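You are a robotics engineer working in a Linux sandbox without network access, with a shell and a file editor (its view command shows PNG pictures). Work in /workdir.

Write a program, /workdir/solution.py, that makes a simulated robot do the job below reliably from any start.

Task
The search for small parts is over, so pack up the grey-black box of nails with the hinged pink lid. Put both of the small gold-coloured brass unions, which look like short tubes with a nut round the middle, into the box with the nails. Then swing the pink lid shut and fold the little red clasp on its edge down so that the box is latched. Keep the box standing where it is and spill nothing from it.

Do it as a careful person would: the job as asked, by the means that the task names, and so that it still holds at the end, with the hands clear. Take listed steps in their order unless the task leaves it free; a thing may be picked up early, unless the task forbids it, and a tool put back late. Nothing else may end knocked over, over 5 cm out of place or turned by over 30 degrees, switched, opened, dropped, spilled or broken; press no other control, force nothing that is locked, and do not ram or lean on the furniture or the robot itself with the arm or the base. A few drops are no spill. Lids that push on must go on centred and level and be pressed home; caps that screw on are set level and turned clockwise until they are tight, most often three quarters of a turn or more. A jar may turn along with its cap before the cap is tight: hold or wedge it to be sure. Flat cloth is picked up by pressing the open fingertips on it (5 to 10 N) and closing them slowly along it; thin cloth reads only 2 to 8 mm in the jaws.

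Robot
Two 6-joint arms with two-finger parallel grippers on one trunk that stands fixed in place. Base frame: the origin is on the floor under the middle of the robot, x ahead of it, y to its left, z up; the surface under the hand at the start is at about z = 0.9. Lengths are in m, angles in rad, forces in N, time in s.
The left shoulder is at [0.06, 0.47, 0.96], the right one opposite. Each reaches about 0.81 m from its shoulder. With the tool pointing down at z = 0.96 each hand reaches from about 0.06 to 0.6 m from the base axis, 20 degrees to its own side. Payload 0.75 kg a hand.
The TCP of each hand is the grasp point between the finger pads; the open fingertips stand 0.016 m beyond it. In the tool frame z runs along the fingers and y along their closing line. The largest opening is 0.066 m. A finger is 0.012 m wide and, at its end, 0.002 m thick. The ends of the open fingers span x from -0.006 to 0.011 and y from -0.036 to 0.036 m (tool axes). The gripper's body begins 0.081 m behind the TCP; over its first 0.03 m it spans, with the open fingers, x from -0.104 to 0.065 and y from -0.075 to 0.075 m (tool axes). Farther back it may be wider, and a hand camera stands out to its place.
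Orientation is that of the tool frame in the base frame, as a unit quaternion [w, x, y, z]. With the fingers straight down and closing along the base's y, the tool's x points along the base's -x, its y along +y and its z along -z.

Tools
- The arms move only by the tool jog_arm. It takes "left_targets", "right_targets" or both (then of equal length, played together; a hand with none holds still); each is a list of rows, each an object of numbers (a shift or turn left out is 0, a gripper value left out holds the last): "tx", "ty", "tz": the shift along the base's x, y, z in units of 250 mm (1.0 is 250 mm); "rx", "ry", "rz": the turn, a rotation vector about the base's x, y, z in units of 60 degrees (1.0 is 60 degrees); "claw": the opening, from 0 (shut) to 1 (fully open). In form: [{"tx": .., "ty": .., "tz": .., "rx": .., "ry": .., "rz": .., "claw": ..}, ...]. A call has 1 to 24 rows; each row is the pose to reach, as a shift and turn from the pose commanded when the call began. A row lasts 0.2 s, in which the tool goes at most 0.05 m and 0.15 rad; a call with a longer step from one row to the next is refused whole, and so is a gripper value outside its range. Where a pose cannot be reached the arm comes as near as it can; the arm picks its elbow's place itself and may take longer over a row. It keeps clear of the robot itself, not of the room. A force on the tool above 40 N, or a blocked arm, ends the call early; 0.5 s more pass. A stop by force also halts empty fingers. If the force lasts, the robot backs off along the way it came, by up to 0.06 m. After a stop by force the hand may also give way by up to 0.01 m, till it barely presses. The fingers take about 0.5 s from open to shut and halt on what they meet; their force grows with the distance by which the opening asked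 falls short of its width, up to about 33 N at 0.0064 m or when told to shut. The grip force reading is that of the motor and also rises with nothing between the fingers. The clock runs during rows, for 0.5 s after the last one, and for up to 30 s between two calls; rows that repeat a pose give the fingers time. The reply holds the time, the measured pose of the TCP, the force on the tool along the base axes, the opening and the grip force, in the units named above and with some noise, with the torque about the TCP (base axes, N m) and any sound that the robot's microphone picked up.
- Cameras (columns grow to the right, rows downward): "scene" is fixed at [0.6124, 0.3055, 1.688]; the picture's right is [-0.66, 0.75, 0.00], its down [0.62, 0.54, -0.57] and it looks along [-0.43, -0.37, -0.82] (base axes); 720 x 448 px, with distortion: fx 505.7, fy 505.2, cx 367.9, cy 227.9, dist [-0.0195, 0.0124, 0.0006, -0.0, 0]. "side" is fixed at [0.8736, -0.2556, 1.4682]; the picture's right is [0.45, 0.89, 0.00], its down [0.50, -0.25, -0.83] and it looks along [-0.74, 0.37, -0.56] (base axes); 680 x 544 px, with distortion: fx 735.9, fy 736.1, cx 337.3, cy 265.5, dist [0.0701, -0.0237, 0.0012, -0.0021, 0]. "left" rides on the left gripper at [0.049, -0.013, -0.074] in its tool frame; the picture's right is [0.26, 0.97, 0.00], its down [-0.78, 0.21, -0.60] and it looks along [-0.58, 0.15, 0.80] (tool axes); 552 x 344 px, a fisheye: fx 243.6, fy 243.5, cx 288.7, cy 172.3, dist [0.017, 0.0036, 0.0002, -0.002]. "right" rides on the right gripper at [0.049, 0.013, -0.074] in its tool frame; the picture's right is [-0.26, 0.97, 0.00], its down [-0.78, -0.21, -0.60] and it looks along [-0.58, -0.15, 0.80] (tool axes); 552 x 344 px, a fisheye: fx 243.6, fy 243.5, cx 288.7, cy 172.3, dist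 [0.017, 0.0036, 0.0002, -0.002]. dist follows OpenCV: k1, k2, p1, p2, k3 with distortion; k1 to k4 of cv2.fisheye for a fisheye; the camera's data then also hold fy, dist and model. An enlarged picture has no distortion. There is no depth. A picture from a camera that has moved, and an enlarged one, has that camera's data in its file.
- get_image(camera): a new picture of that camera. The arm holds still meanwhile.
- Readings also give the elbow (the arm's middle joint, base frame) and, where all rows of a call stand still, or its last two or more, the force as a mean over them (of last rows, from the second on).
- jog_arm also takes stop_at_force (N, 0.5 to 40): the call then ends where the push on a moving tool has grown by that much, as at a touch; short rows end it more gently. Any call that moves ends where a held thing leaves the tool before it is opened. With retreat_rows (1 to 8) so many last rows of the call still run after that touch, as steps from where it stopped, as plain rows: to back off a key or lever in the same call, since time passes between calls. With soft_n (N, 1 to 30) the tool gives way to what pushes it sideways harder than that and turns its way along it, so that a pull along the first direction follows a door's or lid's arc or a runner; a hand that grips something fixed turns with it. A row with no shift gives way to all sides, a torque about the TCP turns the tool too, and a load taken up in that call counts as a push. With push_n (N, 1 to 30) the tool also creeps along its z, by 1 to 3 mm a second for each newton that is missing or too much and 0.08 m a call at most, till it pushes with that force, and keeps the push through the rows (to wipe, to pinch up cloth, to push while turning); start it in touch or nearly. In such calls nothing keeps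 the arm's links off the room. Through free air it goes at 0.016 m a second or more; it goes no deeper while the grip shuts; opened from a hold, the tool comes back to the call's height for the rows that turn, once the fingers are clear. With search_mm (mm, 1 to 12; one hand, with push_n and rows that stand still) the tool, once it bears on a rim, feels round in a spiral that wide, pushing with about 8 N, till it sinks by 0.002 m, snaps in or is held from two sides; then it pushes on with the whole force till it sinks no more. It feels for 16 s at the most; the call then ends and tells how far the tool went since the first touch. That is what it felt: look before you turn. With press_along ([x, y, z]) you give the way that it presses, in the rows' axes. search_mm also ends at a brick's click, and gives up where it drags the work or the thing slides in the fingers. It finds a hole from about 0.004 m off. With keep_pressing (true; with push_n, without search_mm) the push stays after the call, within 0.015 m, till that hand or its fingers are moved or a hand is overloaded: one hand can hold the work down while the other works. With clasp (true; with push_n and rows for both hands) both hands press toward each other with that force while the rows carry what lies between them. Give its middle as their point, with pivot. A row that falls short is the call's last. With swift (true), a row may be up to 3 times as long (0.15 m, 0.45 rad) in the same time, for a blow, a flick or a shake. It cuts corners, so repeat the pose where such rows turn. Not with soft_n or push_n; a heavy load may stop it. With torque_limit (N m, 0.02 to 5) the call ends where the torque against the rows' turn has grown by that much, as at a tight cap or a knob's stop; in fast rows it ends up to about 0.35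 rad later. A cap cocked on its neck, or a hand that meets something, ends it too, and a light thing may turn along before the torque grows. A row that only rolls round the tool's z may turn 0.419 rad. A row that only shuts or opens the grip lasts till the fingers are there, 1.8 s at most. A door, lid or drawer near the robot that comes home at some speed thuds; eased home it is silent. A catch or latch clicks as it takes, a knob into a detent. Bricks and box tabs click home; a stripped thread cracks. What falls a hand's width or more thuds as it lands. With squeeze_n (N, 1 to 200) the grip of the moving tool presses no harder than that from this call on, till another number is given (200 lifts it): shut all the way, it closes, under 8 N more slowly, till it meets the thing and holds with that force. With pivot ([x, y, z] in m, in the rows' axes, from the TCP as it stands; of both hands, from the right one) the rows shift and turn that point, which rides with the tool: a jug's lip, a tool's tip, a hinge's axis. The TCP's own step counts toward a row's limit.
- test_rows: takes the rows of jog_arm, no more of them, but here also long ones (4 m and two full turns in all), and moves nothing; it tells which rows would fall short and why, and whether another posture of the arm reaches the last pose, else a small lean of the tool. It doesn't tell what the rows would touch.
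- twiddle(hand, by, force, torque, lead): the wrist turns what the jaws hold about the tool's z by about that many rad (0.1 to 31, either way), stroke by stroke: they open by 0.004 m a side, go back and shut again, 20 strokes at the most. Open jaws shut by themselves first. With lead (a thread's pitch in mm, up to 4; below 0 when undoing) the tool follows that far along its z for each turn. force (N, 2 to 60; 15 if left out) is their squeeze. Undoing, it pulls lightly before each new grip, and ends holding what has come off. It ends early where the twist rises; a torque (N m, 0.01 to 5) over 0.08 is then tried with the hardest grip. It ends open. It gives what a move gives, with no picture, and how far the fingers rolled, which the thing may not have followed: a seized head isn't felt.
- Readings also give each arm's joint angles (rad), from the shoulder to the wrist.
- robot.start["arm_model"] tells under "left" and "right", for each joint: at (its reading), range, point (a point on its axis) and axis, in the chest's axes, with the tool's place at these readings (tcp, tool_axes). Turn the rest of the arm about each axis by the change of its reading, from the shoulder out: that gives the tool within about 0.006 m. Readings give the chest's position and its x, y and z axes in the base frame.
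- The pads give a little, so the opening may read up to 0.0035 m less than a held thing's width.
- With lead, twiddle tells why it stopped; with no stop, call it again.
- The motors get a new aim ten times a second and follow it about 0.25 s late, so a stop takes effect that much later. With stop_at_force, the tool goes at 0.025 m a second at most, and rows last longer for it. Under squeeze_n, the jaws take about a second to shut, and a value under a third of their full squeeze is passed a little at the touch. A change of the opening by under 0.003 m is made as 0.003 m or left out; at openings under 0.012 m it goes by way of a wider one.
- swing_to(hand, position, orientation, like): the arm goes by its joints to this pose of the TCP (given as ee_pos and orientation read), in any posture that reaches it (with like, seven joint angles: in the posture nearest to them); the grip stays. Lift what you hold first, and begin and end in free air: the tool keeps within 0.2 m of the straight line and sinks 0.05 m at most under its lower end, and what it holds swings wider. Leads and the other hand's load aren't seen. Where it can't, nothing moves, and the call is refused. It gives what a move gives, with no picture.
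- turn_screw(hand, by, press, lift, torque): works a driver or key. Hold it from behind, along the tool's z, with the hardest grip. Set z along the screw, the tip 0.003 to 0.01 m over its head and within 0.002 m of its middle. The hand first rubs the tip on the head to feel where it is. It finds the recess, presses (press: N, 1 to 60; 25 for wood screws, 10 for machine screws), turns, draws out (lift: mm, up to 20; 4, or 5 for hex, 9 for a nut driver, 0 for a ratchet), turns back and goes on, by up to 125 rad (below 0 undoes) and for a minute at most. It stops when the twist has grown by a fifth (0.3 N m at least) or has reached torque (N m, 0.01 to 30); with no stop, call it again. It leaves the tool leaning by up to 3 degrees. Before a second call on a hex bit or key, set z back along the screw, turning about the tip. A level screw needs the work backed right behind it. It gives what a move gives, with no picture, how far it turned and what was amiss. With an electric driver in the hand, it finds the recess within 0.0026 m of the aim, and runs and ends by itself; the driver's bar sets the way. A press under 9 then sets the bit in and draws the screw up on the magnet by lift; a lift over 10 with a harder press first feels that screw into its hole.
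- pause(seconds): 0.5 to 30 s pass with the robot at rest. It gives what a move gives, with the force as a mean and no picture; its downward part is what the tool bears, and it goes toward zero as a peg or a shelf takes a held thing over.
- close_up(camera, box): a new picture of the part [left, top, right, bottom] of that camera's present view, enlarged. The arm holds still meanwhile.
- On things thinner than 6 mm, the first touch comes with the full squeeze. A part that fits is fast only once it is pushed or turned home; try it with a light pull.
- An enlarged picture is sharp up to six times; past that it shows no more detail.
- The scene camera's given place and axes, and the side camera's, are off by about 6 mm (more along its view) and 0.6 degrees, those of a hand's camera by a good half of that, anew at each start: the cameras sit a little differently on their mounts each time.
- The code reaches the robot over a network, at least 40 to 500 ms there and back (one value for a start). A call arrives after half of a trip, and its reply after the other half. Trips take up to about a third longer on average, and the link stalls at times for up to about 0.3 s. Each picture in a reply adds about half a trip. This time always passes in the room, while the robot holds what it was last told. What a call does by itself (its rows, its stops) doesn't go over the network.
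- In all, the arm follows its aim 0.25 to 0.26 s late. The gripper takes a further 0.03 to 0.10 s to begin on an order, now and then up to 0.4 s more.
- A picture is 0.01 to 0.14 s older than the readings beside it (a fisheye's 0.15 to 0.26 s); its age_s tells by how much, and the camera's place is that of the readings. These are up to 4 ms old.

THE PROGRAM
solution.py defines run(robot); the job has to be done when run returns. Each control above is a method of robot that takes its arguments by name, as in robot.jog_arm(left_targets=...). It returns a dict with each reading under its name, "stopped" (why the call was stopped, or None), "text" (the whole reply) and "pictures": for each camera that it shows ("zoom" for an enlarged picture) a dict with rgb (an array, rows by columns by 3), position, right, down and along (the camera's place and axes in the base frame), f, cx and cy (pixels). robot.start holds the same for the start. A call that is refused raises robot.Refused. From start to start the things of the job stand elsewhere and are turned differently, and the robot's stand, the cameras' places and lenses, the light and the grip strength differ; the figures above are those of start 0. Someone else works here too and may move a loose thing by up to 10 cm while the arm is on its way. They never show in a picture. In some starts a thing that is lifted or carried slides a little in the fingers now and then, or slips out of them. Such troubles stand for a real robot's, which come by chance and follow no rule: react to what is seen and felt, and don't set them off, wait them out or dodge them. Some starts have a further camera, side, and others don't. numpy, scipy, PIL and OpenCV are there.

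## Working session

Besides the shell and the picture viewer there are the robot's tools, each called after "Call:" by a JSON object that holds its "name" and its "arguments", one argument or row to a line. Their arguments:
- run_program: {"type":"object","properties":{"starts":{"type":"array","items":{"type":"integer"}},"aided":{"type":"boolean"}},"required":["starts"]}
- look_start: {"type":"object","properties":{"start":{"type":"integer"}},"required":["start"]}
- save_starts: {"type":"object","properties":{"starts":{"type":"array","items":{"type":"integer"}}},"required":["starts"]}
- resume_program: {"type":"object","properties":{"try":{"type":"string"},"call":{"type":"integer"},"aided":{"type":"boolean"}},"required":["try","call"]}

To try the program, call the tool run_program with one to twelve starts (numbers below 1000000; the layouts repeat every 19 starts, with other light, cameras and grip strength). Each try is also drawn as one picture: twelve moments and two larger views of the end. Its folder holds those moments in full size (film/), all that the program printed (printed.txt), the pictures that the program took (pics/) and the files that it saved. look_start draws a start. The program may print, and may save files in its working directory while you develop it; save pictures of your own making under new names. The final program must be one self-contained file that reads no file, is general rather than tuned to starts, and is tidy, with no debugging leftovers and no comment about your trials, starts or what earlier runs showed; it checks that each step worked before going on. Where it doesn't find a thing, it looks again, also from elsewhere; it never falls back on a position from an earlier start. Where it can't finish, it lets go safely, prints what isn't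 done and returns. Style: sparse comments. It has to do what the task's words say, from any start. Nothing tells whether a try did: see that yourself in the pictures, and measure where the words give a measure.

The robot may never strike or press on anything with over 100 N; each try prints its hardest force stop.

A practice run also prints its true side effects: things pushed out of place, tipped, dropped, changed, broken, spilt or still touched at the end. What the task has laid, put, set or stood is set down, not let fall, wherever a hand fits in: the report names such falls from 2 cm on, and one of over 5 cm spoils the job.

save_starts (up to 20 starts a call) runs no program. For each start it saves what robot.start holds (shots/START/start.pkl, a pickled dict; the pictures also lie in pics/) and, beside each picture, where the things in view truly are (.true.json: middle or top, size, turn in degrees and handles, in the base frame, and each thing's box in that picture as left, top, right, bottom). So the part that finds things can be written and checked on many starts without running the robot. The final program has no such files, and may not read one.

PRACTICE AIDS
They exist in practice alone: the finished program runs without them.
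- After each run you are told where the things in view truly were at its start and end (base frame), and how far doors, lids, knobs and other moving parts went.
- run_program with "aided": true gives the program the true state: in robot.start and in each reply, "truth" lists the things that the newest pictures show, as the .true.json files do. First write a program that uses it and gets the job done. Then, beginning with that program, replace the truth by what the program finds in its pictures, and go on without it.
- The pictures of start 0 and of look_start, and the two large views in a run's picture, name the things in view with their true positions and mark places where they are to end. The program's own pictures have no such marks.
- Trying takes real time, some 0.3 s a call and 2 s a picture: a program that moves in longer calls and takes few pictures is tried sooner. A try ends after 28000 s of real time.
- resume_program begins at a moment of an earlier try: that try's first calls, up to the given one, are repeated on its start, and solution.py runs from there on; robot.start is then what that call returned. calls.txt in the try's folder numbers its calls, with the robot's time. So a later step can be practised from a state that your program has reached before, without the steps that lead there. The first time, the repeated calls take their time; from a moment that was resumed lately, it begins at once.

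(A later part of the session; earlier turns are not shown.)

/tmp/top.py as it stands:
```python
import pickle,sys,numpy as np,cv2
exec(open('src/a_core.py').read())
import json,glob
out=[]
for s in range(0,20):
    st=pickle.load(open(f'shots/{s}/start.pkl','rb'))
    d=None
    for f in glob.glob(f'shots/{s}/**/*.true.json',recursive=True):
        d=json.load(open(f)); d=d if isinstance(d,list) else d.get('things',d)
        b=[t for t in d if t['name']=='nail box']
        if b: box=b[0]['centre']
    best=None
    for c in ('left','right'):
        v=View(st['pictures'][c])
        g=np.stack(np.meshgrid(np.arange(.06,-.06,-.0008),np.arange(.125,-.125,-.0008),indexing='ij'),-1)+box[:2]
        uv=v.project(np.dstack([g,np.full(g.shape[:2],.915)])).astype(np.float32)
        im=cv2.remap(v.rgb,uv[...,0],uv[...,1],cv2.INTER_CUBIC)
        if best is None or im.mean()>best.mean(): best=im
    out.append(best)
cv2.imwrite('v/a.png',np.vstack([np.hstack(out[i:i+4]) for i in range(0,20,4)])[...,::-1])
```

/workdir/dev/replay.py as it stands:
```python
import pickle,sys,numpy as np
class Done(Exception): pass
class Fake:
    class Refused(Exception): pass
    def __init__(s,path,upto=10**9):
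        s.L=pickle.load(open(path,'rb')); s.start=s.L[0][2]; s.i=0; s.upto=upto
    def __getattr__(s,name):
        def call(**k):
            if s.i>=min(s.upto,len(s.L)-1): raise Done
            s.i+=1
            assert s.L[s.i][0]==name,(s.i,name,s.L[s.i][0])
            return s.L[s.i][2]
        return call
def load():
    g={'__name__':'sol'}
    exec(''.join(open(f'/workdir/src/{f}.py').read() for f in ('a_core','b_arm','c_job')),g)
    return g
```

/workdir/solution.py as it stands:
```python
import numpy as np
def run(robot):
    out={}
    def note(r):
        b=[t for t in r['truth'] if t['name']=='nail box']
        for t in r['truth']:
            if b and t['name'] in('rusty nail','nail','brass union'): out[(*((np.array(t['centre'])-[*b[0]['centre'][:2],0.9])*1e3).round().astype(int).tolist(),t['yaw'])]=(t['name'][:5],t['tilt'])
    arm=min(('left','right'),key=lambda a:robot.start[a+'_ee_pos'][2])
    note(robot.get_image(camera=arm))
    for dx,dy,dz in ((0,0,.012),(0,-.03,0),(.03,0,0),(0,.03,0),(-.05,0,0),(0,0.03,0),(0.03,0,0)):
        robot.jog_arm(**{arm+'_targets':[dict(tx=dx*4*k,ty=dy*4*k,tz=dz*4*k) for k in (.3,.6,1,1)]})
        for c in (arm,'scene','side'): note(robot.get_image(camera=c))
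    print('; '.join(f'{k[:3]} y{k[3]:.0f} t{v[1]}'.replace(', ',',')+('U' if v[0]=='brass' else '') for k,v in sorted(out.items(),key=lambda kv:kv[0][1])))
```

```bash
cd /workdir && head -c 29000 src/c_job.py
```

```text
# ---------------------------------------------------------------- the job

def cheapest(options, extra_cost):
    """The option with the lowest total, from (cost, option) pairs; extra_cost is slow and never negative."""
    best, lowest = None, np.inf
    for cost, option in sorted(options, key=lambda pair: pair[0]):
        if cost >= lowest:
            break
        cost += extra_cost(option)
        if cost < lowest:
            best, lowest = option, cost
    return best, lowest


def leaning(arm, p, yaw, tilt):
    """A hand that points down, tilted away from its shoulder; at yaw 0 its camera faces the shoulder."""
    sideways = unit(np.cross(UP, p - arm.base))
    return rot(-sideways * tilt) @ frame(-UP, rot(UP * yaw) @ sideways)


def tip_height(R, opening):
    """How high the point between the fingertips is when their lowest corner touches down."""
    return 0.005 * abs(R[2, 0]) + opening / 2 * abs(R[2, 1])


class Job(Body):
    def __init__(self, robot):
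        super().__init__(robot)
        self.inside, self.delivered = [], 0
        self.taken_from = self.load = None

    def crowding(self, poses, opening, load=(), gap=gap_to_box):
        """Cost of the hand's nearness to the bench and the box; infinite if it would touch."""
        worst, parts = 0.0, (np.vstack([*finger_points(opening), *load]), palm_points())
        for p, R in poses:
            fingers, palm = (self.belief.to_box(p + points @ R.T) for points in parts)
            room = min(gap(fingers, self.lid_angle), gap_to_box(palm, self.lid_angle) - 0.006, palm[:, 2].min() - 0.018)
            if room < 0.003:
                return np.inf
            worst = max(worst, 100 * (0.014 - room))
        return worst

    def nearest_arm(self, p):
        return min(self.arms, key=lambda arm: np.linalg.norm(arm.shoulder - p))

    def other(self, arm):
        return self.arms[arm is self.arms[0]]

    def in_box(self, p, margin=0.0):
        return np.all(np.abs(self.belief.to_box(p)[:2]) < BODY[:2] - margin)

    # Finding things

    def viewpoint(self, arm, targets, distance, closing=None, wanted=None):
        """A pose that points the hand at one of the targets, with the wanted points in sight."""
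        options = []
        for target, yaw, tilt in itertools.product(targets, angles(-135, 135, 15), angles(0, 50, 5)):
            R = leaning(arm, target, yaw, tilt)
            off = 0.1 * abs(yaw) if closing is None else 2 * (1 - R[:, 1] @ closing)
            options.append((tilt + off, (target - distance * R[:, 2], R)))

        def extra_cost(pose):
            cost = arm.strain([pose])
            if cost < np.inf:
                cost += self.crowding([pose], MAX_OPENING) + (0 if wanted is None else 6 * arm.unseen(wanted, *pose))
            return cost

        return cheapest(options, extra_cost)[0]

    def find_box(self, views=()):
        views = list(views) + [self.picture(name) for name in self.fixed]
        for angle in (self.lid_angle, LID_OPEN):
            found = locate_box(views, self.bench, angle)
            if found is not None:
                x, y, yaw = found
                if angle == 0 and np.cos(yaw - self.belief.x[27]) < 0:
                    yaw += np.pi
                self.belief.put_box(x, y, yaw)
                return True
        return False

    def study_box(self, arm, distance=0.14, closing=Y):
        """Looks at the box from above, and searches for it anew if it is not where it was."""
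        self.park(self.other(arm))
        belief = self.belief
        for attempt in range(5):
            wanted = box_edges(0.3 * UP, self.lid_angle)[0]
            if self.lid_angle == 0:
                wanted = np.vstack([wanted] + [CLASP + [-0.02, 0, -0.015]] * 40)
            targets = belief.to_base([[x, y, 0.03] for x in (-0.03, -0.01, 0.01) for y in (-0.015, 0.015)])
            pose = self.viewpoint(arm, targets, distance + 0.015 * attempt,
                                  belief.box()[1] @ closing, belief.to_base(wanted))
            if pose is not None:
                self.travel(arm, *pose, None if self.holds(arm) else MAX_OPENING, tolerance=None)
                view, found = self.look(arm, 80)
                if found:
                    return view
            if attempt % 2:
                self.park(arm)
                self.find_box()
                belief.doubt_arm(arm.first)
            else:
                belief.box_may_have_moved(0.008)
        raise Trouble(f"the {arm.side} hand's camera cannot make out the box")

    def survey(self):
        """Finds the box, and calibrates both arms on it."""
        self.park(*self.arms)
        found = self.find_box([View(self.robot.start["pictures"][name], self.gains[name]) for name in self.fixed])
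        for arm in self.arms:
            pose = not found and self.viewpoint(arm, [np.array([0.4, 0.3 * arm.base[1], self.bench])], 0.22, Y)
            if pose:
                self.travel(arm, *pose, MAX_OPENING, tolerance=None)
                view = self.picture(arm.side)
                self.park(arm)
                found = self.find_box([view])
        if not found:
            raise Trouble("the box was not found")
        for arm in self.arms:
            self.study_box(arm, 0.19)
            self.study_box(arm, 0.13, np.sign(arm.base[1]) * X)

    def count_inside(self, arm):
        """Finds the unions in the box as dense patches of brass on a millimetre grid over the nails."""
        view, self.inside = self.study_box(arm), []
        points = self.belief.to_base(np.mgrid[-42:43, -100:101, 18:19].reshape(3, -1).T / 1000)
        points = points[sample(view.gold(), view.project(points), 0) > 0]
        while len(points):
            patch = max(cKDTree(points).query_ball_point(points, 0.01), key=len)
            if len(patch) < 60:
                break
            self.inside.append(points[patch].mean(0))
            points = points[np.linalg.norm(points - self.inside[-1], axis=1) > 0.014]

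    def loose_spots(self, view, doubt):
        spots = [s for s in gold_spots(view, self.bench + 0.006) if s.doubt < doubt and not self.in_box(s.middle)]
        return [s for s in spots if np.linalg.norm(s.middle - self.belief.box()[0]) < 0.5]

    def leads(self):
        """Places where a union may lie: first by the fixed cameras, then by a sweep with the hands."""
        self.park(*self.arms)
        spots = [s for name in self.fixed for s in self.loose_spots(self.picture(name), 3)]
        yield from sorted(spots, key=lambda s: s.doubt + 3 * np.linalg.norm(s.middle - self.belief.box()[0]))
        for y, x in itertools.product((0.17, -0.17, 0, 0.33, -0.33), (-0.05, 0.11)):
            target = self.belief.box()[0] + [x, y, 0]
            arm = self.nearest_arm(target)
            pose = self.viewpoint(arm, [target], 0.2, Y)
            if pose is not None:
                self.park(self.other(arm))
                self.travel(arm, *pose, MAX_OPENING, tolerance=None)
                yield from self.loose_spots(self.look(arm)[0], 2)

    def spot_near(self, arm, p, within):
        spots = [s for s in self.loose_spots(self.look(arm)[0], 2.5) if np.linalg.norm(s.middle - p) < within]
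        return min(spots, key=lambda s: np.linalg.norm(s.middle - p) + 0.01 * s.doubt, default=None)

    def find_union(self):
        tried = []
        for lead in self.leads():
            arm = self.nearest_arm(lead.middle)
            pose = self.viewpoint(arm, [lead.middle], 0.11)
            if pose is None or any(np.linalg.norm(lead.middle - p) < 0.015 for p in tried):
                continue
            tried.append(lead.middle)
            self.park(self.other(arm))
            self.travel(arm, *pose, MAX_OPENING, tolerance=None)
            spot = self.spot_near(arm, lead.middle, 0.14)
            if spot is not None and spot.doubt < 1.5:
                return spot
        return None

    # The unions

    def grasp_poses(self, spot, R):
        z = R[:, 2]
        p = spot.middle + 0.0045 * z / -z[2]
        p[2] = self.bench + tip_height(R, 0.024)
        return (p + z * (self.bench + CARRY_HEIGHT - p[2]) / z[2], R), (p, R)

    def plan_grasp(self, spot, current=None):
        options = []
        for arm, quarter, skew, tilt, lean, spare in itertools.product(
                self.arms, range(4), (0, 0.2, -0.2), angles(-45, 20, 5), (0, 0.12, -0.12), (0.022, 0.012)):
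            R = frame(-UP, rot(UP * (quarter * np.pi / 2 + skew)) @ spot.axis) @ rot(Y * tilt) @ rot(X * lean)
            lengthwise = quarter % 2 == 0
            cost = tilt ** 2 + 0.7 * lengthwise + 1.5 * abs(skew) + 4 * abs(lean) + 60 * (0.022 - spare)
            if current is not None:
                cost += 0.5 * np.linalg.norm(R - current.pose()[1]) if arm is current else 1.5
            if np.linalg.norm(spot.middle - 0.216 * R[:, 2] - arm.shoulder) < 0.575:
                options.append((cost, (arm, R, spare + (UNION_LENGTH if lengthwise else UNION_WIDTH))))

        def extra_cost(option):
            arm, R, opening = option
            hover, low = self.grasp_poses(spot, R)
            cost = self.crowding([hover] + between(hover, low, 0.02), opening)
            return cost + arm.strain([hover, low]) if cost < np.inf else cost

        return cheapest(options, extra_cost)[0]

    def pick(self, spot):
        """Returns the arm that holds the union, or None."""
        arm = None
        for _ in range(4):
            plan = self.plan_grasp(spot, arm)
            if plan is None:
                raise Trouble("a union lies where no hand can take it")
            arm, R, opening = plan
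            self.park(self.other(arm))
            hover = self.grasp_poses(spot, R)[0]
            self.travel(arm, *hover, opening)
            before, spot = spot, self.spot_near(arm, spot.middle, 0.14)
            if spot is None:
                return None
            if np.linalg.norm(spot.middle - before.middle) < 0.008 and abs(spot.axis @ before.axis) > 0.97:
                break
        else:
            return None
        hover, low = self.taken_from = self.grasp_poses(spot, R)
        self.load = (union_points(spot) - low[0]) @ R
        near = (low[0] + 0.36 * (hover[0] - low[0]), R)
        if self.move(arm, [hover, near], 0.01, 0.002) and self.touch_down(arm, low):
            self.grip(arm, 0)
            if self.holds(arm):
                height = tip_height(R, arm.opening)
                self.belief.learn(lambda x: arm.pose(x=x)[0][2] - height - x[26], 0.0012)
                if self.move(arm, [hover], 0.008, 0.004) and self.holds(arm):
                    return arm
        self.let_go(arm, opening)
        self.belief.doubt_arm(arm.first)
        self.count_inside(arm)
        return None

    def touch_down(self, arm, pose):
        """Sets the fingertips lightly on the bench. False if they meet something well above it."""
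        going = self.move(arm, [pose], 0.004, free=False)
        for _ in range(4):
            if not going or arm.force[2] > 9.5:
                break
            going = self.press(arm, 0.003)
        return going and arm.pose()[0][2] - pose[0][2] < 0.008

    def holds(self, arm):
        return arm.claw == 0 and 0.004 < arm.opening < UNION_LENGTH + 0.005

    def let_go(self, arm, opening):
        self.grip(arm, opening)
        p, R = arm.pose()
        rise, way = self.bench + CARRY_HEIGHT + 0.01 - p[2], UP if self.in_box(p) else -R[:, 2]
        if rise > 0:
            self.move(arm, [(p + way * rise / way[2], R)], 0.01)

    def plan_carry(self, arm, p, R):
        """A low way from here to this pose in the box that passes beside the lid, and its cost."""
        start = arm.pose()
        x, y, _ = self.belief.to_box(start[0])
        beside = np.sign(y) * (BODY[1] + 0.045)
        routes = ((0, []), (0.2, [[0, beside, CARRY_HEIGHT]]),
                  (0.4, [[x, beside, CARRY_HEIGHT], [0, beside, CARRY_HEIGHT]]), (5, [[x, y, 0.09], [0, 0, 0.09]]))

        def way(vias):
            points = [self.belief.to_base(via) for via in vias] + [p + UP * (self.bench + CARRY_HEIGHT - p[2])]
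            spin = rotvec(R @ start[1].T) / len(points)
            return [(point, rot(spin * (i + 1)) @ start[1]) for i, point in enumerate(points)] + [(p, R)]

        def crowding(poses):
            return self.crowding(poses, arm.opening + 0.008, self.load, gap_to_walls)

        def extra_cost(way):
            poses = [pose for a, b in zip([start] + way, way) for pose in between(a, b, 0.02, 0.3)]
            cost = crowding(poses)
            return cost + arm.strain([start] + poses) if cost < np.inf else cost

        if crowding([(p, R)]) == np.inf or arm.strain([(p, R)]) == np.inf:
            return None, np.inf
        return cheapest([(detour, way(vias)) for detour, vias in routes], extra_cost)

    def plan_drop(self, arm):
        """Aims at a free place along the front wall, where the nails lie lowest."""
        options, R0 = [], arm.pose()[1]
        for x, y in itertools.product((-0.024, -0.02, -0.015), (-0.079, -0.073, -0.056, -0.051, -0.046, 0.073)):
            p = self.belief.to_base([x, y, RELEASE_HEIGHT])
            taken = sum(max(0, 0.023 - np.linalg.norm((p - q)[:2])) for q in self.inside)
            for yaw, tilt in itertools.product(angles(-150, 150, 15), angles(0, 40, 5)):
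                R = leaning(arm, p, yaw, tilt)
                cost = 1000 * taken + 4 * (y > 0) + 130 * x - 50 * abs(y) + tilt ** 2 + 0.5 * np.linalg.norm(R - R0)
                options.append((cost, (p + UP * tip_height(R, arm.opening), R)))
        pose = cheapest(options, lambda pose: self.plan_carry(arm, *pose)[1])[0]
        return pose and self.plan_carry(arm, *pose)[0]

    def lower(self, arm, p, R):
        if self.move(arm, [(p, R)], 0.004, free=False):
            short = arm.pose()[0][2] - p[2]
            if 0.002 < short < 0.008:
                self.press(arm, short)

    def deliver(self, arm):
        belief, width = self.belief, arm.opening
        for checked in (False, True):
            way = self.plan_drop(arm)
            if way is None:
                raise Trouble("there is no way to carry a union into the box")
            place, R = belief.to_box(way[-1][0]), way[-1][1]
            if not (self.move(arm, way[:-1], 0.015, 0.004) and self.holds(arm)):
                break
            if self.look(arm, 10, 0.55)[1] or checked:
                self.lower(arm, belief.to_base(place), R)
                break
            self.study_box(arm)
        self.delivered += bool(self.in_box(arm.pose()[0], 0.012))
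        self.let_go(arm, width + 0.006)

    def pack(self):
        for _ in range(10):
            if min(len(self.inside), self.delivered) >= 2:
                return
            spot = self.find_union()
            if spot is None:
                break
            arm = self.pick(spot)
            if arm is not None:
                self.deliver(arm)
                self.count_inside(arm)
        if len(self.inside) < 2 and (spot is not None or self.delivered < 2):
            raise Trouble(f"only {len(self.inside)} of the two unions got into the box")

    # The lid

    def lid_sweep(self, side, dip, swing, flip):
        """Poses and openings that take one end of the lid loosely between the fingers and carry it over."""
        box_R = self.belief.box()[1]
        inward = rot(UP * swing * side) @ (-side * Y)
        z, raised = inward * np.cos(dip) - UP * np.sin(dip), inward * np.sin(dip) + UP * np.cos(dip)
        level = side * np.cross(raised, z)
        # Bearing of the working fingertip from the hinge, roll, opening, and which finger works.
        keys = np.array([[196, 50, 0.052, 1], [140, 30, 0.042, 1], [95, 0, 0.032, 1],
                         [55, -15, 0.032, -1], [7, -50, 0.052, -1]])
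        poses, openings = [], []
        for s in np.interp(np.linspace(196, 7, 33), keys[::-1, 0], np.arange(len(keys))[::-1]):
            bearing, roll, opening, finger = (np.interp(s, range(len(keys)), column) for column in keys.T)
            apart = level * np.cos(np.radians(roll)) - raised * np.sin(np.radians(roll))
            tip = swung(HINGE - 0.067 * X, np.radians(bearing)) + side * Y * (BODY[1] - 0.011)
            poses.append((self.belief.to_base(tip - finger * apart * opening / 2), box_R @ frame(z, flip * apart)))
            openings.append(opening)
        return poses, openings, box_R @ (side * Y)

    def plan_lid(self):
        options = []
        for arm, side, dip, swing, flip in itertools.product(
                self.arms, (1, -1), (0.65, 0.75, 0.85), (0, 0.2, -0.2, 0.4), (1, -1)):
            options.append((abs(dip - 0.75) + abs(swing) + 2 * (side < 0), (arm, side, dip, swing, flip)))

        def extra_cost(option):
            poses = self.lid_sweep(*option[1:])[0][::4]
            lowest = min((p + palm_points() @ R.T)[:, 2].min() for p, R in poses) - self.bench
            return option[0].strain(poses) + 20 * max(0, 0.04 - lowest)

        return cheapest(options, extra_cost)[0]

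    def swing_lid(self, arm, poses, openings, outward):
        p, R = poses[0]
        self.travel(arm, p + 0.045 * outward + 0.015 * UP, R, openings[0], 0.003)
        self.lid_touched, self.heard = True, ""
        going = self.move(arm, [(p + 0.02 * outward, R)], 0.008, 0.002) and self.move(arm, [(p, R)], 0.004)
        for i in range(1, len(poses), 21):
            # A thud means that the lid has got away and is down already.
            if going and "thud" not in self.heard:
                going = self.follow({arm: arm.path(poses[i:i + 21], 1, 1)}, openings=openings[i:i + 21], squeeze_n=8)
        p, R = arm.pose()
        if p[2] > poses[-1][0][2] + 0.005:
            self.move(arm, [(p + 0.012 * UP, R), (p + 0.045 * outward + 0.02 * UP, R)], 0.004)
        else:
            p = poses[-1][0] - 0.004 * UP
            self.move(arm, [(p + 0.007 * outward, R), (p + 0.016 * outward, R)], CREEP / 2)
            self.move(arm, [(p + 0.045 * outward + 0.02 * UP, R)], 0.008)

    def shut_lid(self):
        for _ in range(2):
            plan = self.plan_lid()
            if plan is None:
                break
            arm, *way = plan
            self.study_box(arm)
            if self.lid_angle != 0:
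                self.swing_lid(arm, *self.lid_sweep(*way))
                self.belief.box_may_have_moved(0.004)
                self.study_box(arm)
            if self.lid_angle == 0:
                return
        raise Trouble("the lid is not shut")

    # The clasp

    def pinch_pose(self, R, point, opening):
        """The hand's pose with its lower fingertip at this point of the box."""
        return self.belief.to_base(point) + R[:, 1] * np.sign(R[2, 1]) * opening / 2, R

    def plan_pinch(self, slope):
        options = []
        for arm, flip, lean in itertools.product(self.arms, (1, -1), (0, 0.2, -0.2, 0.4, -0.4)):
            R = self.belief.box()[1] @ rot(-Y * slope) @ frame(-UP, flip * X) @ rot(Y * lean)
            options.append((2 * abs(lean), (arm, R)))

        def extra_cost(option):
            arm, R = option
            return arm.strain([self.pinch_pose(R, CLASP + [-0.02, 0, z], 0.06) for z in (0.05, 0, -0.03)])

        return cheapest(options, extra_cost)[0]

    def pinch_clasp(self, arm, R):
        """One finger folds the clasp; the other bears on the lid, so that the squeeze snaps the clasp home."""
        opening, self.heard = 0.056, ""
        points = [CLASP + rot(Y * angle) @ [-0.003, 0, -0.018] for angle in np.radians([85, 60, 42, 25])]
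        points.append([-0.055, 0, LID_TOP - opening * abs(R[2, 1])])
        arc = [self.pinch_pose(R, point, opening) for point in points]
        self.travel(arm, arc[0][0] + 0.025 * UP, R, opening)
        going = (self.move(arm, [(arc[0][0] + 0.005 * UP, R)], 0.008, 0.002)
                 and self.move(arm, arc, CREEP, free=False) and self.press(arm, 0.009))
        for squeeze in (7, 10, 13, 17, 22, 27, 33):
            if going and "click" not in self.heard:
                going = np.linalg.norm(arm.force) > 30 or self.press(arm, 0.002)
                self.grip(arm, 0.04, squeeze)
        self.grip(arm, arm.claw * MAX_OPENING, 1)
        arm.claw = arm.opening / MAX_OPENING
        p, R = arm.pose()
        self.ease(arm, arm.aims(arm.path([(p + 0.003 * UP, R)], 1))[-1])
        self.grip(arm, opening)
        self.move(arm, [(p - 0.05 * R[:, 2], R)], 0.008)
        self.belief.box_may_have_moved(0.004)

    def clasp_angle(self, arm):
        """How far the clasp stands off the wall, in degrees."""
        view = self.study_box(arm, 0.12)
        degrees = np.arange(-20, 71)
        ends = [[CLASP + rot(Y * np.radians(a)) @ [-0.004, y, -0.022] for y in (-0.005, 0, 0.005)] for a in degrees]
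        r, g, _ = view.colours(0.5)
        redness = sample(r - g, view.project(self.belief.to_base(ends))).mean(1)
        return degrees[redness > redness.max() / 2].max() if redness.max() > 30 else np.inf

    def latch(self):
        clicked = False
        for slope in np.radians([26, 28, 23, 26]):
            plan = self.plan_pinch(slope)
            if plan is None:
                break
            self.study_box(plan[0], 0.12)
            if self.lid_angle != 0:
                self.shut_lid()
                continue
            self.pinch_clasp(*plan)
            clicked |= "click" in self.heard
            if self.clasp_angle(plan[0]) < (9 if clicked else 4):
                return
        raise Trouble("the clasp is not latched")

    # The whole

    def withdraw(self):
        """Puts back what a hand still holds, and takes both hands away."""
        for arm in filter(self.holds, self.arms):
            hover, low = self.taken_from
            self.travel(arm, *hover)
            self.touch_down(arm, low)
            self.let_go(arm, arm.opening + 0.012)
        self.park(*self.arms)

    def attempt(self, step):
        try:
            step()
        except (Trouble, self.robot.Refused) as trouble:
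            print("Held up:", trouble)
            return False
        return True

    def achieve(self, step):
        for _ in range(2):
            if self.attempt(step):
                return True
            self.attempt(self.withdraw)
        return False


def run(robot):
    job = Job(robot)
    steps = [("find the box", job.survey), ("put both unions into the box", job.pack), ("shut the lid", job.shut_lid),
             ("latch the clasp", job.latch), ("take the hands away", job.withdraw)]
    while steps and job.achieve(steps[0][1]):
        steps.pop(0)
    if steps:
        print("Not done:", ", ".join(name for name, _ in steps))
    else:
        print("Both unions are in the box, and the box is shut and latched.")
```

```bash
cd /workdir && cat src/a_core.py src/b_arm.py src/c_job.py > solution.py && cp -r src src_bak3 && ls dev runs | head -120 && cat dev/dbg.py dev/wrap.py dev/n1.py dev/top.py
```

```text
dev:
avg.pkl
base.py
clasp.py
clasp2.py
dbg.py
det.py
dump.py
e1.py
e2.py
e3.py
e4.py
e5.py
e6.py
e7.py
e8.py
err.pkl
evcast.py
evspots.py
fits.pkl
gmap.py
heap.py
ins.pkl
ins.py
ins2.py
ins3.py
insA.pkl
insB.pkl
insC.pkl
insD.pkl
mask.py
mkset.py
mkspots.py
n1.py
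nails.py
nails2.py
ov.py
par.pkl
prof.py
replay.py
set.pkl
show.py
slide.py
spA.pkl
spB.pkl
t1.py
t10.py
t11.py
t12.py
t13.py
t14.py
t15.py
t2.py
t3.py
t4.py
t5.py
t6.py
t7.py
t8.py
t9.py
tmpcore.py
top.py
u1.py
u2.py
u3.py
u4.py
u5.py
u6.py
u7.py
u7.sh
u8.py
vis.py
wrap.py
x_fast.py
x_map.py
x_st.py
x_top.py

runs:
002_start0
003_start0
004_start0
005_start0
006_start0
007_start0
008_start0
008_start13
008_start4
009_start4
010_start0
011_start0
012_start0
013_start0
014_start0
015_start0
016_start0
016_start10
016_start15
017_start10
017_start18
018_start1
019_start18
020_start18
021_start18
022_start18
023_start18
024_start18
025_start18
026_start0
027_start18
028_start18
029_start12
029_start17
029_start4
029_start5
030_start18
031_start18
032_start0
032_start1
032_start2
QUIET=('count_inside','clasp_angle')

def _wrapm(cls,name,fmt):
    old=getattr(cls,name)
    def new(self,*a,**k):
        r=old(self,*a,**k)
        try: t=fmt(self,r,*a,**k)
        except Exception as e: t=f'fmt {e!r}'
        if t and (VERBOSE>=0 or name in QUIET): print(f'[{len(self.robot.log)-1}] {name}',t)
        return r
    setattr(cls,name,new)
_mm=lambda v:(np.asarray(v)*1e3).round(1)
_last=[]
_ob=EdgeFit.best
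def _best(s):
    r=_ob(s); _last.append((int(r.good),int(r.visible),float((np.linalg.norm(r.shift[:3])*1e3).round(1)))); return r
EdgeFit.best=_best
def _f(s,r,arm,*a,**k):
    pc=[l for l in s.robot.log if l[0]=='get_image'][-1][2]['pictures'][arm.side]['position']; p,R=arm.chain(arm.q)[:2]
    t=f'{arm.side[0]} {r[1]} {_last} box {_mm(s.belief.x[24:27])} {np.degrees(s.belief.x[27]):.1f}'; _last.clear()
    if VERBOSE<0 and not r[1] and (a or arm.claw==0): print('   LOOK FAILED',t)
    return t
_wrapm(Body,'look',_f)
_wrapm(Job,'spot_near',lambda s,r,*a:r and f'{_mm(r.middle)} {np.degrees(np.arctan2(r.axis[1],r.axis[0]))%180:.0f} doubt {r.doubt:.2f}' or 'none')
def _g(s,r,arm,o,sq=200):
    rr=s.robot.log[-1][2]; p,R=arm.pose(); u=R[:,1]*np.sign(R[2,1])*arm.opening/2
    if s.lid_angle==0: return f'{sq} op {arm.opening} grip {rr[arm.side+"_finger_force"]} Fz {arm.force[2]} C {_mm(s.belief.to_box(p-u))} T {_mm(s.belief.to_box(p+u))}'
    return f'{o:.3f} -> {arm.opening} at {_mm(s.belief.to_box(arm.pose()[0]))}'
_wrapm(Body,'grip',_g)
_wrapm(Job,'count_inside',lambda s,r,arm:str([_mm(s.belief.to_box(p)) for p in s.inside]))
if VERBOSE: _wrapm(Body,'move',lambda s,r,arm,poses,*a,**k:f'{arm.side[0]} to {_mm(s.belief.to_box(poses[-1][0]))} err {_mm(arm.pose()[0]-poses[-1][0])} F {arm.force}')
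_wrapm(Job,'clasp_angle',lambda s,r,arm:str(r))
_wrapm(Job,'touch_down',lambda s,r,arm,pose:f'{r} {arm.side[0]} err {_mm(arm.pose()[0]-pose[0])} F {arm.force} tilt {np.degrees(np.arccos(-pose[1][2,2])):.0f}')
QUIET+=('plan_lid',)
_wrapm(Job,'plan_lid',lambda s,r:r and f'{r[0].side} {r[1:]}' or 'none')
def _tu(s):
    T=s.robot.log[-1][2].get('truth',[]); b=[t for t in T if t['name']=='nail box']
    return [(((np.array(t['centre'])-[*b[0]['centre'][:2],0.9])*1e3).round().astype(int).tolist(),int(t['yaw']%180)) for t in T if 'union' in t['name']] if b else ''
_lg=Job.let_go
def _let_go(s,arm,o):
    p,R=arm.pose(); a=_tu(s); w=arm.opening; _lg(s,arm,o)
    print(f'[{len(s.robot.log)-1}] let_go {arm.side[0]} w{w} at {_mm(s.belief.to_box(p))} tilt {np.degrees(np.arccos(-R[2,2])):.0f} {a} -> {_tu(s)}')
Job.let_go=_let_go
QUIET=('count_inside','clasp_angle')

import pickle as _pk
class _Spy:
    def __init__(s,robot): s._r=robot; s.start=robot.start; s.Refused=robot.Refused; s.log=[('start',{},dict(robot.start))]
    def __getattr__(s,name):
        def call(**k):
            r=getattr(s._r,name)(**k); s.log.append((name,k,r))
            extra=[l for l in r['text'].split('\n') if l.startswith('heard') or r['stopped'] and not l.startswith(('left','right','chest','time'))]
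            if 'truth' in r: (_track if VERBOSE>=0 else _nails)(len(s.log)-1,r['truth'])
            if extra: print('   >>',len(s.log)-1,extra)
            return r
        return call
def _checkpoint(name):
    old=getattr(Job,name)
    def new(s):
        st={'x':s.belief.x,'P':s.belief.P,'arms':[{k:getattr(a,k) for k in ('q','aim','told','claw','opening','force')} for a in s.arms],'start':s.robot.start,'inside':s.inside,'lid_angle':s.lid_angle,'lid_touched':s.lid_touched}
        _pk.dump(st,open(f'state_{name}_{len(s.robot.log)-1}.pkl','wb'))
        return old(s)
    setattr(Job,name,new)
for _n in ('shut_lid','latch'): _checkpoint(_n)
_run=run
def run(robot):
    np.set_printoptions(suppress=True,linewidth=200,precision=4)
    spy=_Spy(robot)
    try:
        if 'STATE' in globals():
            st=_pk.load(open(STATE,'rb')); spy.start=st['start']; job=Job(spy)
            spy.log*=int(STATE.split('_')[-1][:-4])+1
            job.belief.x,job.belief.P=st['x'],st['P']
            for a,d in zip(job.arms,st['arms']): a.__dict__.update(d)
            for k in ('inside','lid_angle','lid_touched'): setattr(job,k,st[k])
            stage(job)
        else: _run(spy)
    finally: _pk.dump(spy.log,open('log.pkl','wb'))
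def snap(job,tag,cam='side',half=0.13):
    v=job.picture(cam); c=v.project(job.belief.to_base([0.02,0,0.04])); h=half*v.f[0]/np.linalg.norm(job.belief.box()[0]-v.p)
    r=job.robot.close_up(camera=cam,box=[int(c[0]-1.3*h),int(c[1]-h),int(c[0]+1.3*h),int(c[1]+h)])
    cv2.imwrite(f'snap_{tag}.png',r['pictures']['zoom']['rgb'][...,::-1])

def dump_things(job,tag,ends=(-1,1),c0=None):
    v=View(job.robot.start['pictures']['scene']); out={}
    for e in ends:
      for yy in ((0.05*e,0.075*e) if e else (0,)):
        for xx in (-0.03,-0.015,0.0,0.015,0.03):
            c=v.project(job.belief.to_base([xx,yy,0.01])); h=4
            try: r=job.robot.close_up(camera='scene',box=[int(c[0]-h),int(c[1]-h),int(c[0]+h),int(c[1]+h)])
            except Exception as ex: print(ex); h=8; r=job.robot.close_up(camera='scene',box=[int(c[0]-h),int(c[1]-h),int(c[0]+h),int(c[1]+h)])
            T=r['truth']; T=T['things'] if isinstance(T,dict) else T
            for th in T: out[(th['name'],tuple(th['centre']))]=th
    _pk.dump(out,open(f'things_{tag}.pkl','wb')); print(tag,len(out))

_seen={}
def _track(i,T):
    out=[]; ch=[]
    for t in T:
        n,c=t['name'],np.array(t['centre'])
        if 'vice' in n: continue
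        if 'now' in t:
            if abs(_seen.get(n,-99)-t['now'])>0.4: out.append(f"{n[9:]} {t['now']}")
            _seen[n]=t['now']; continue
        L=_seen.setdefault(n,[])
        dy=lambda o:abs((o['yaw']-t['yaw']+180)%360-180)
        d=lambda o:np.linalg.norm(np.array(o['centre'])-c)+(dy(o)*3e-4 if 'nail' in n and 'box' not in n else 0)
        o=min(L,key=d,default=None)
        lim=0.007 if n=='rusty nail' else 0.1
        if o is None or d(o)>lim: L.append(dict(t)); continue
        if n=='rusty nail':
            if abs(o['tilt']-t['tilt'])>1: ch.append(abs(o['tilt']-t['tilt']))
        elif np.linalg.norm(np.array(o['centre'])-c)>0.0009 and c[2]<0.93 or dy(o)>0.5 and 'box' in n:
            out.append(f"{n[-4:]} {((c-o['centre'])*1e3).round().astype(int).tolist()}".replace(', ',','))
        o.update(t)
    if ch: out.append(f'ROLL {sorted(ch)[::-1]}')
    if out: print('   T',i,'; '.join(out))

_T0=_pk.load(open('/workdir/runs/018_start1/things.pkl','rb'))
_ref=[[np.array(c)-[0.359,-0.03,0.9],t['yaw'],t['tilt'],t['tilt'],(np.array(c)-[0.359,-0.03,0.9])] for (n,c),t in _T0.items() if n=='rusty nail']
def _nails(i,T):
    b=[t for t in T if t['name']=='nail box']
    if not b: return
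    b=b[0]; R=rot(UP*np.radians(b['yaw']+90)); out=[]
    for t in T:
        if t['name']!='rusty nail': continue
        p=(np.array(t['centre'])-[*b['centre'][:2],0.9])@R; yaw=t['yaw']-b['yaw']-90
        d=lambda r:np.linalg.norm(r[0]-p)+3e-4*abs((r[1]-yaw+180)%360-180)
        r=min(_ref,key=d)
        if d(r)>0.009: continue
        r[0],r[1]=p,yaw
        if abs(t["tilt"]-r[3])>(20 if abs(r[2]-18)>0 else 2): out.append(f"{(r[4]*1e3).round().astype(int).tolist()} {r[2]}->{t['tilt']}".replace(', ',',')); r[3]=t['tilt']
    if out: print('   N',i,' '.join(out))
import sys; sys.path.insert(0,'dev')
from replay import *
import io,contextlib
def rel(T,name):
    b=[t for t in T if t['name']=='nail box']
    if not b: return []
    b=b[0]; a=np.radians(b['yaw']+90); R=np.array([[np.cos(a),-np.sin(a),0],[np.sin(a),np.cos(a),0],[0,0,1]])
    return [((np.array(t['centre'])-[*b['centre'][:2],0.9])@R*1e3,t['yaw'],t['tilt'],t['foot_top_z']) for t in T if t['name']==name]
def n1(T):
    c=[n for n in rel(T,'rusty nail') if n[0][2]>11.3 and 95<n[1]<160 and np.linalg.norm(n[0][:2]-[-2,-68])<12]
    return c[0] if c else None
f=lambda n:'-' if n is None else f'({n[0][0]:.0f},{n[0][1]:.0f}) y{n[1]:.0f} t{n[2]}'
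for RUN in sys.argv[1:]:
    g={'__name__':'sol'}; src=open(f'{RUN}/solution.py').read(); exec(src[:src.index('VERBOSE=')],g)
    r=Fake(f'{RUN}/log.pkl'); J=g['Job']; old=J.let_go; E=[]
    def lower(s,arm,o):
        i=max(k for k in range(r.i+1) if r.L[k][0]=='get_image'); q,Q=arm.pose()
        if not s.in_box(q): return old(s,arm,o)
        low=s.belief.to_box(q+s.load@Q.T)[:,2].min()*1e3 if getattr(s,'load',None) is not None else np.nan
        E.append((i,r.i,arm.side[0],s.belief.to_box(q)*1e3,np.degrees(np.arccos(-Q[2,2])),low,arm.force[2])); old(s,arm,o)
    J.let_go=lower
    try:
        with contextlib.redirect_stdout(io.StringIO()): g['run'](r)
    except Done: pass
    for i,j,a,p,tl,low,F in E:
        T=lambda k:r.L[k][2].get('truth',[])
        U=lambda k:min(rel(T(k),'brass union'),key=lambda u:np.linalg.norm(u[0]-p),default=None)
        u=lambda k:'-' if U(k) is None else f'{U(k)[0].round().astype(int).tolist()} y{U(k)[1]%180:.0f} b{(U(k)[3][0]-.9)*1e3:.0f}'.replace(', ',',')
        N=[f(n1(T(k))) for k in (i,j,j+1,j+2)]; N=[n for k,n in enumerate(N) if k==0 or n!=N[k-1] or 0] if len(set(N))==1 else [n if k==0 or n!=N[k-1] else '=' for k,n in enumerate(N)]
        print(RUN[6:8]+RUN[14:],a,str(p.round().astype(int).tolist()).replace(', ',','),f't{tl:.0f} low{low:.0f} F{F:.0f} U',u(j),'>',u(j+1),'N',' | '.join(N))
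# rectified top views of the box contents at every successful look
import sys; sys.path.insert(0,'dev')
from replay import *
import io,contextlib,cv2
rows=[]
for RUN in sys.argv[1:]:
    g={'__name__':'sol'}; src=open(f'runs/{RUN}/solution.py').read(); exec(src[:src.index('VERBOSE=')],g)
    r=Fake(f'runs/{RUN}/log.pkl'); J=g['Job']; ol=J.study_box; out=[]
    def look(s,*a,**k):
        v=ol(s,*a,**k)
        if s.lid_angle and r.i>14:
            P=np.mgrid[-45:45:.4,-103:103:.4,14:15].reshape(3,-1).T/1000; uv=v.project(s.belief.to_base(P)).reshape(225,-1,2).astype(np.float32)
            im=cv2.remap(v.rgb,uv[...,0],uv[...,1],cv2.INTER_CUBIC).clip(0,255).astype(np.uint8); cv2.putText(im,f'{RUN} {r.i}',(4,14),0,0.5,(0,255,0)); out.append(im)
        return v
    J.study_box=look
    try:
        with contextlib.redirect_stdout(io.StringIO()): g['run'](r)
    except Done: pass
    rows.append(np.hstack(out[:3]))
cv2.imwrite('v/a.png',np.vstack(rows)[...,::-1])
```

```bash
cd /workdir && cat dev/heap.py | head -40; python3 - <<'E'
import pickle,numpy as np
T=pickle.load(open('runs/018_start1/things.pkl','rb'))
rows=[]
for (n,c),t in T.items():
    p=(np.array(c)-[0.359,-0.03,0.9])*1e3
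    if abs(p[0])<50 and abs(p[1])<110: rows.append((p[1],n,p.round().astype(int).tolist(),t['yaw'],t.get('tilt'),t.get('size'),np.round((np.array(t['foot_top_z'])-.9)*1e3).tolist()))
for r in sorted(rows):
    if r[0]<25: print(*r[1:])
print(len(rows))
E
```

```text
import pickle,numpy as np,cv2
T=pickle.load(open('runs/018_start1/things.pkl','rb'))
k=7; im=np.full((int(100*k),int(215*k),3),255,np.uint8)
P=lambda x,y:(int((y*1e3+107)*k),int((x*1e3+50)*k))
cv2.rectangle(im,P(-.0446,-.1025),P(.0446,.1025),(0,0,0),1); cv2.rectangle(im,P(-.0406,-.0975),P(.0406,.0975),(0,0,0),1)
for y in range(-90,91,10): cv2.putText(im,str(y),P(.048,y/1e3-.002),0,.4,(0,0,0))
for x in range(-40,41,10): cv2.putText(im,str(x),P(x/1e3,-.107),0,.4,(0,0,0))
L=[(np.array(c)-[0.359,-0.03,0.9],t,n) for (n,c),t in T.items() if 'box' not in n and 'vice' not in n and 'union' not in n]
for p,t,n in sorted(L,key=lambda e:e[0][2]):
    if abs(p[0])>.05: continue
    a=np.radians(t['yaw']); d=np.array([np.cos(a),np.sin(a)])*t['size'][0]/2
    c=cv2.applyColorMap(np.uint8([[np.clip((p[2]-.004)/.014,0,1)*255]]),cv2.COLORMAP_JET)[0,0].tolist()
    if n=='rusty nail':
        cv2.line(im,P(*(p[:2]-d)),P(*(p[:2]+d)),c,int(2.4*k)); cv2.putText(im,f"{p[2]*1e3:.0f}/{t['tilt']}",P(*p[:2]),0,.45,(0,0,0),1)
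    else: cv2.circle(im,P(*p[:2]),int(t['size'][0]*500*k),c,2)
    if p[1]<-.035: print(n,(p*1e3).round(),t['yaw'],t['tilt'],t['size'])
cv2.imwrite('v/a.png',im)
rusty nail [-16, -66, 10] -120.0 46 [0.045, 0.006, 0.006] [5.0, 14.0]
rusty nail [24, -66, 13] -130.0 81 [0.05, 0.006, 0.006] [4.0, 22.0]
rusty nail [-2, -65, 13] 116.0 4 [0.045, 0.006, 0.006] [9.0, 16.0]
rusty nail [16, -65, 12] 96.0 5 [0.045, 0.006, 0.006] [8.0, 16.0]
rusty nail [5, -62, 13] -69.0 177 [0.045, 0.006, 0.006] [8.0, 17.0]
rusty nail [2, -61, 10] -104.0 32 [0.05, 0.006, 0.006] [4.0, 15.0]
rusty nail [24, -61, 10] -117.0 8 [0.045, 0.006, 0.006] [5.0, 16.0]
rusty nail [19, -60, 9] 61.0 1 [0.045, 0.006, 0.006] [6.0, 13.0]
rusty nail [-4, -56, 9] 67.0 66 [0.05, 0.006, 0.006] [4.0, 14.0]
rusty nail [20, -53, 13] 68.0 118 [0.05, 0.006, 0.006] [2.0, 24.0]
rusty nail [-22, -49, 10] -128.0 88 [0.05, 0.006, 0.006] [5.0, 16.0]
rusty nail [-15, -5, 9] 77.0 8 [0.045, 0.006, 0.006] [5.0, 12.0]
rusty nail [2, -4, 9] 76.0 4 [0.05, 0.006, 0.006] [5.0, 13.0]
rusty nail [-17, -3, 13] 101.0 6 [0.05, 0.006, 0.006] [9.0, 17.0]
rusty nail [-5, -3, 12] -84.0 4 [0.05, 0.006, 0.006] [8.0, 16.0]
rusty nail [-9, -2, 9] -105.0 3 [0.045, 0.006, 0.006] [5.0, 14.0]
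rusty nail [20, -2, 16] -76.0 12 [0.05, 0.006, 0.006] [10.0, 22.0]
nail box [0, 0, 17] -90.0 0 [0.205, 0.091, 0.034] [0.0, 34.0]
rusty nail [-20, 3, 10] 65.0 12 [0.05, 0.006, 0.006] [4.0, 15.0]
rusty nail [22, 3, 12] 69.0 22 [0.05, 0.006, 0.006] [4.0, 20.0]
rusty nail [-1, 6, 16] -119.0 18 [0.045, 0.006, 0.006] [11.0, 20.0]
rusty nail [7, 6, 15] 115.0 13 [0.045, 0.006, 0.006] [6.0, 23.0]
blue plastic disc [6, 16, 19] -84.0 15 [0.016, 0.017, 0.002] [15.0, 23.0]
30
```

```bash
cd /workdir && python3 dev/heap.py >/dev/null && cp v/a.png v/heap.png && python3 dev/top.py 044_start105 044_start111 044_start108 && ls -la v/a.png v/heap.png
```

```text
-rw-r--r-- 1 agent agent 1450288 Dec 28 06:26 v/a.png
-rw-r--r-- 1 agent agent   48263 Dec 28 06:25 v/heap.png
```

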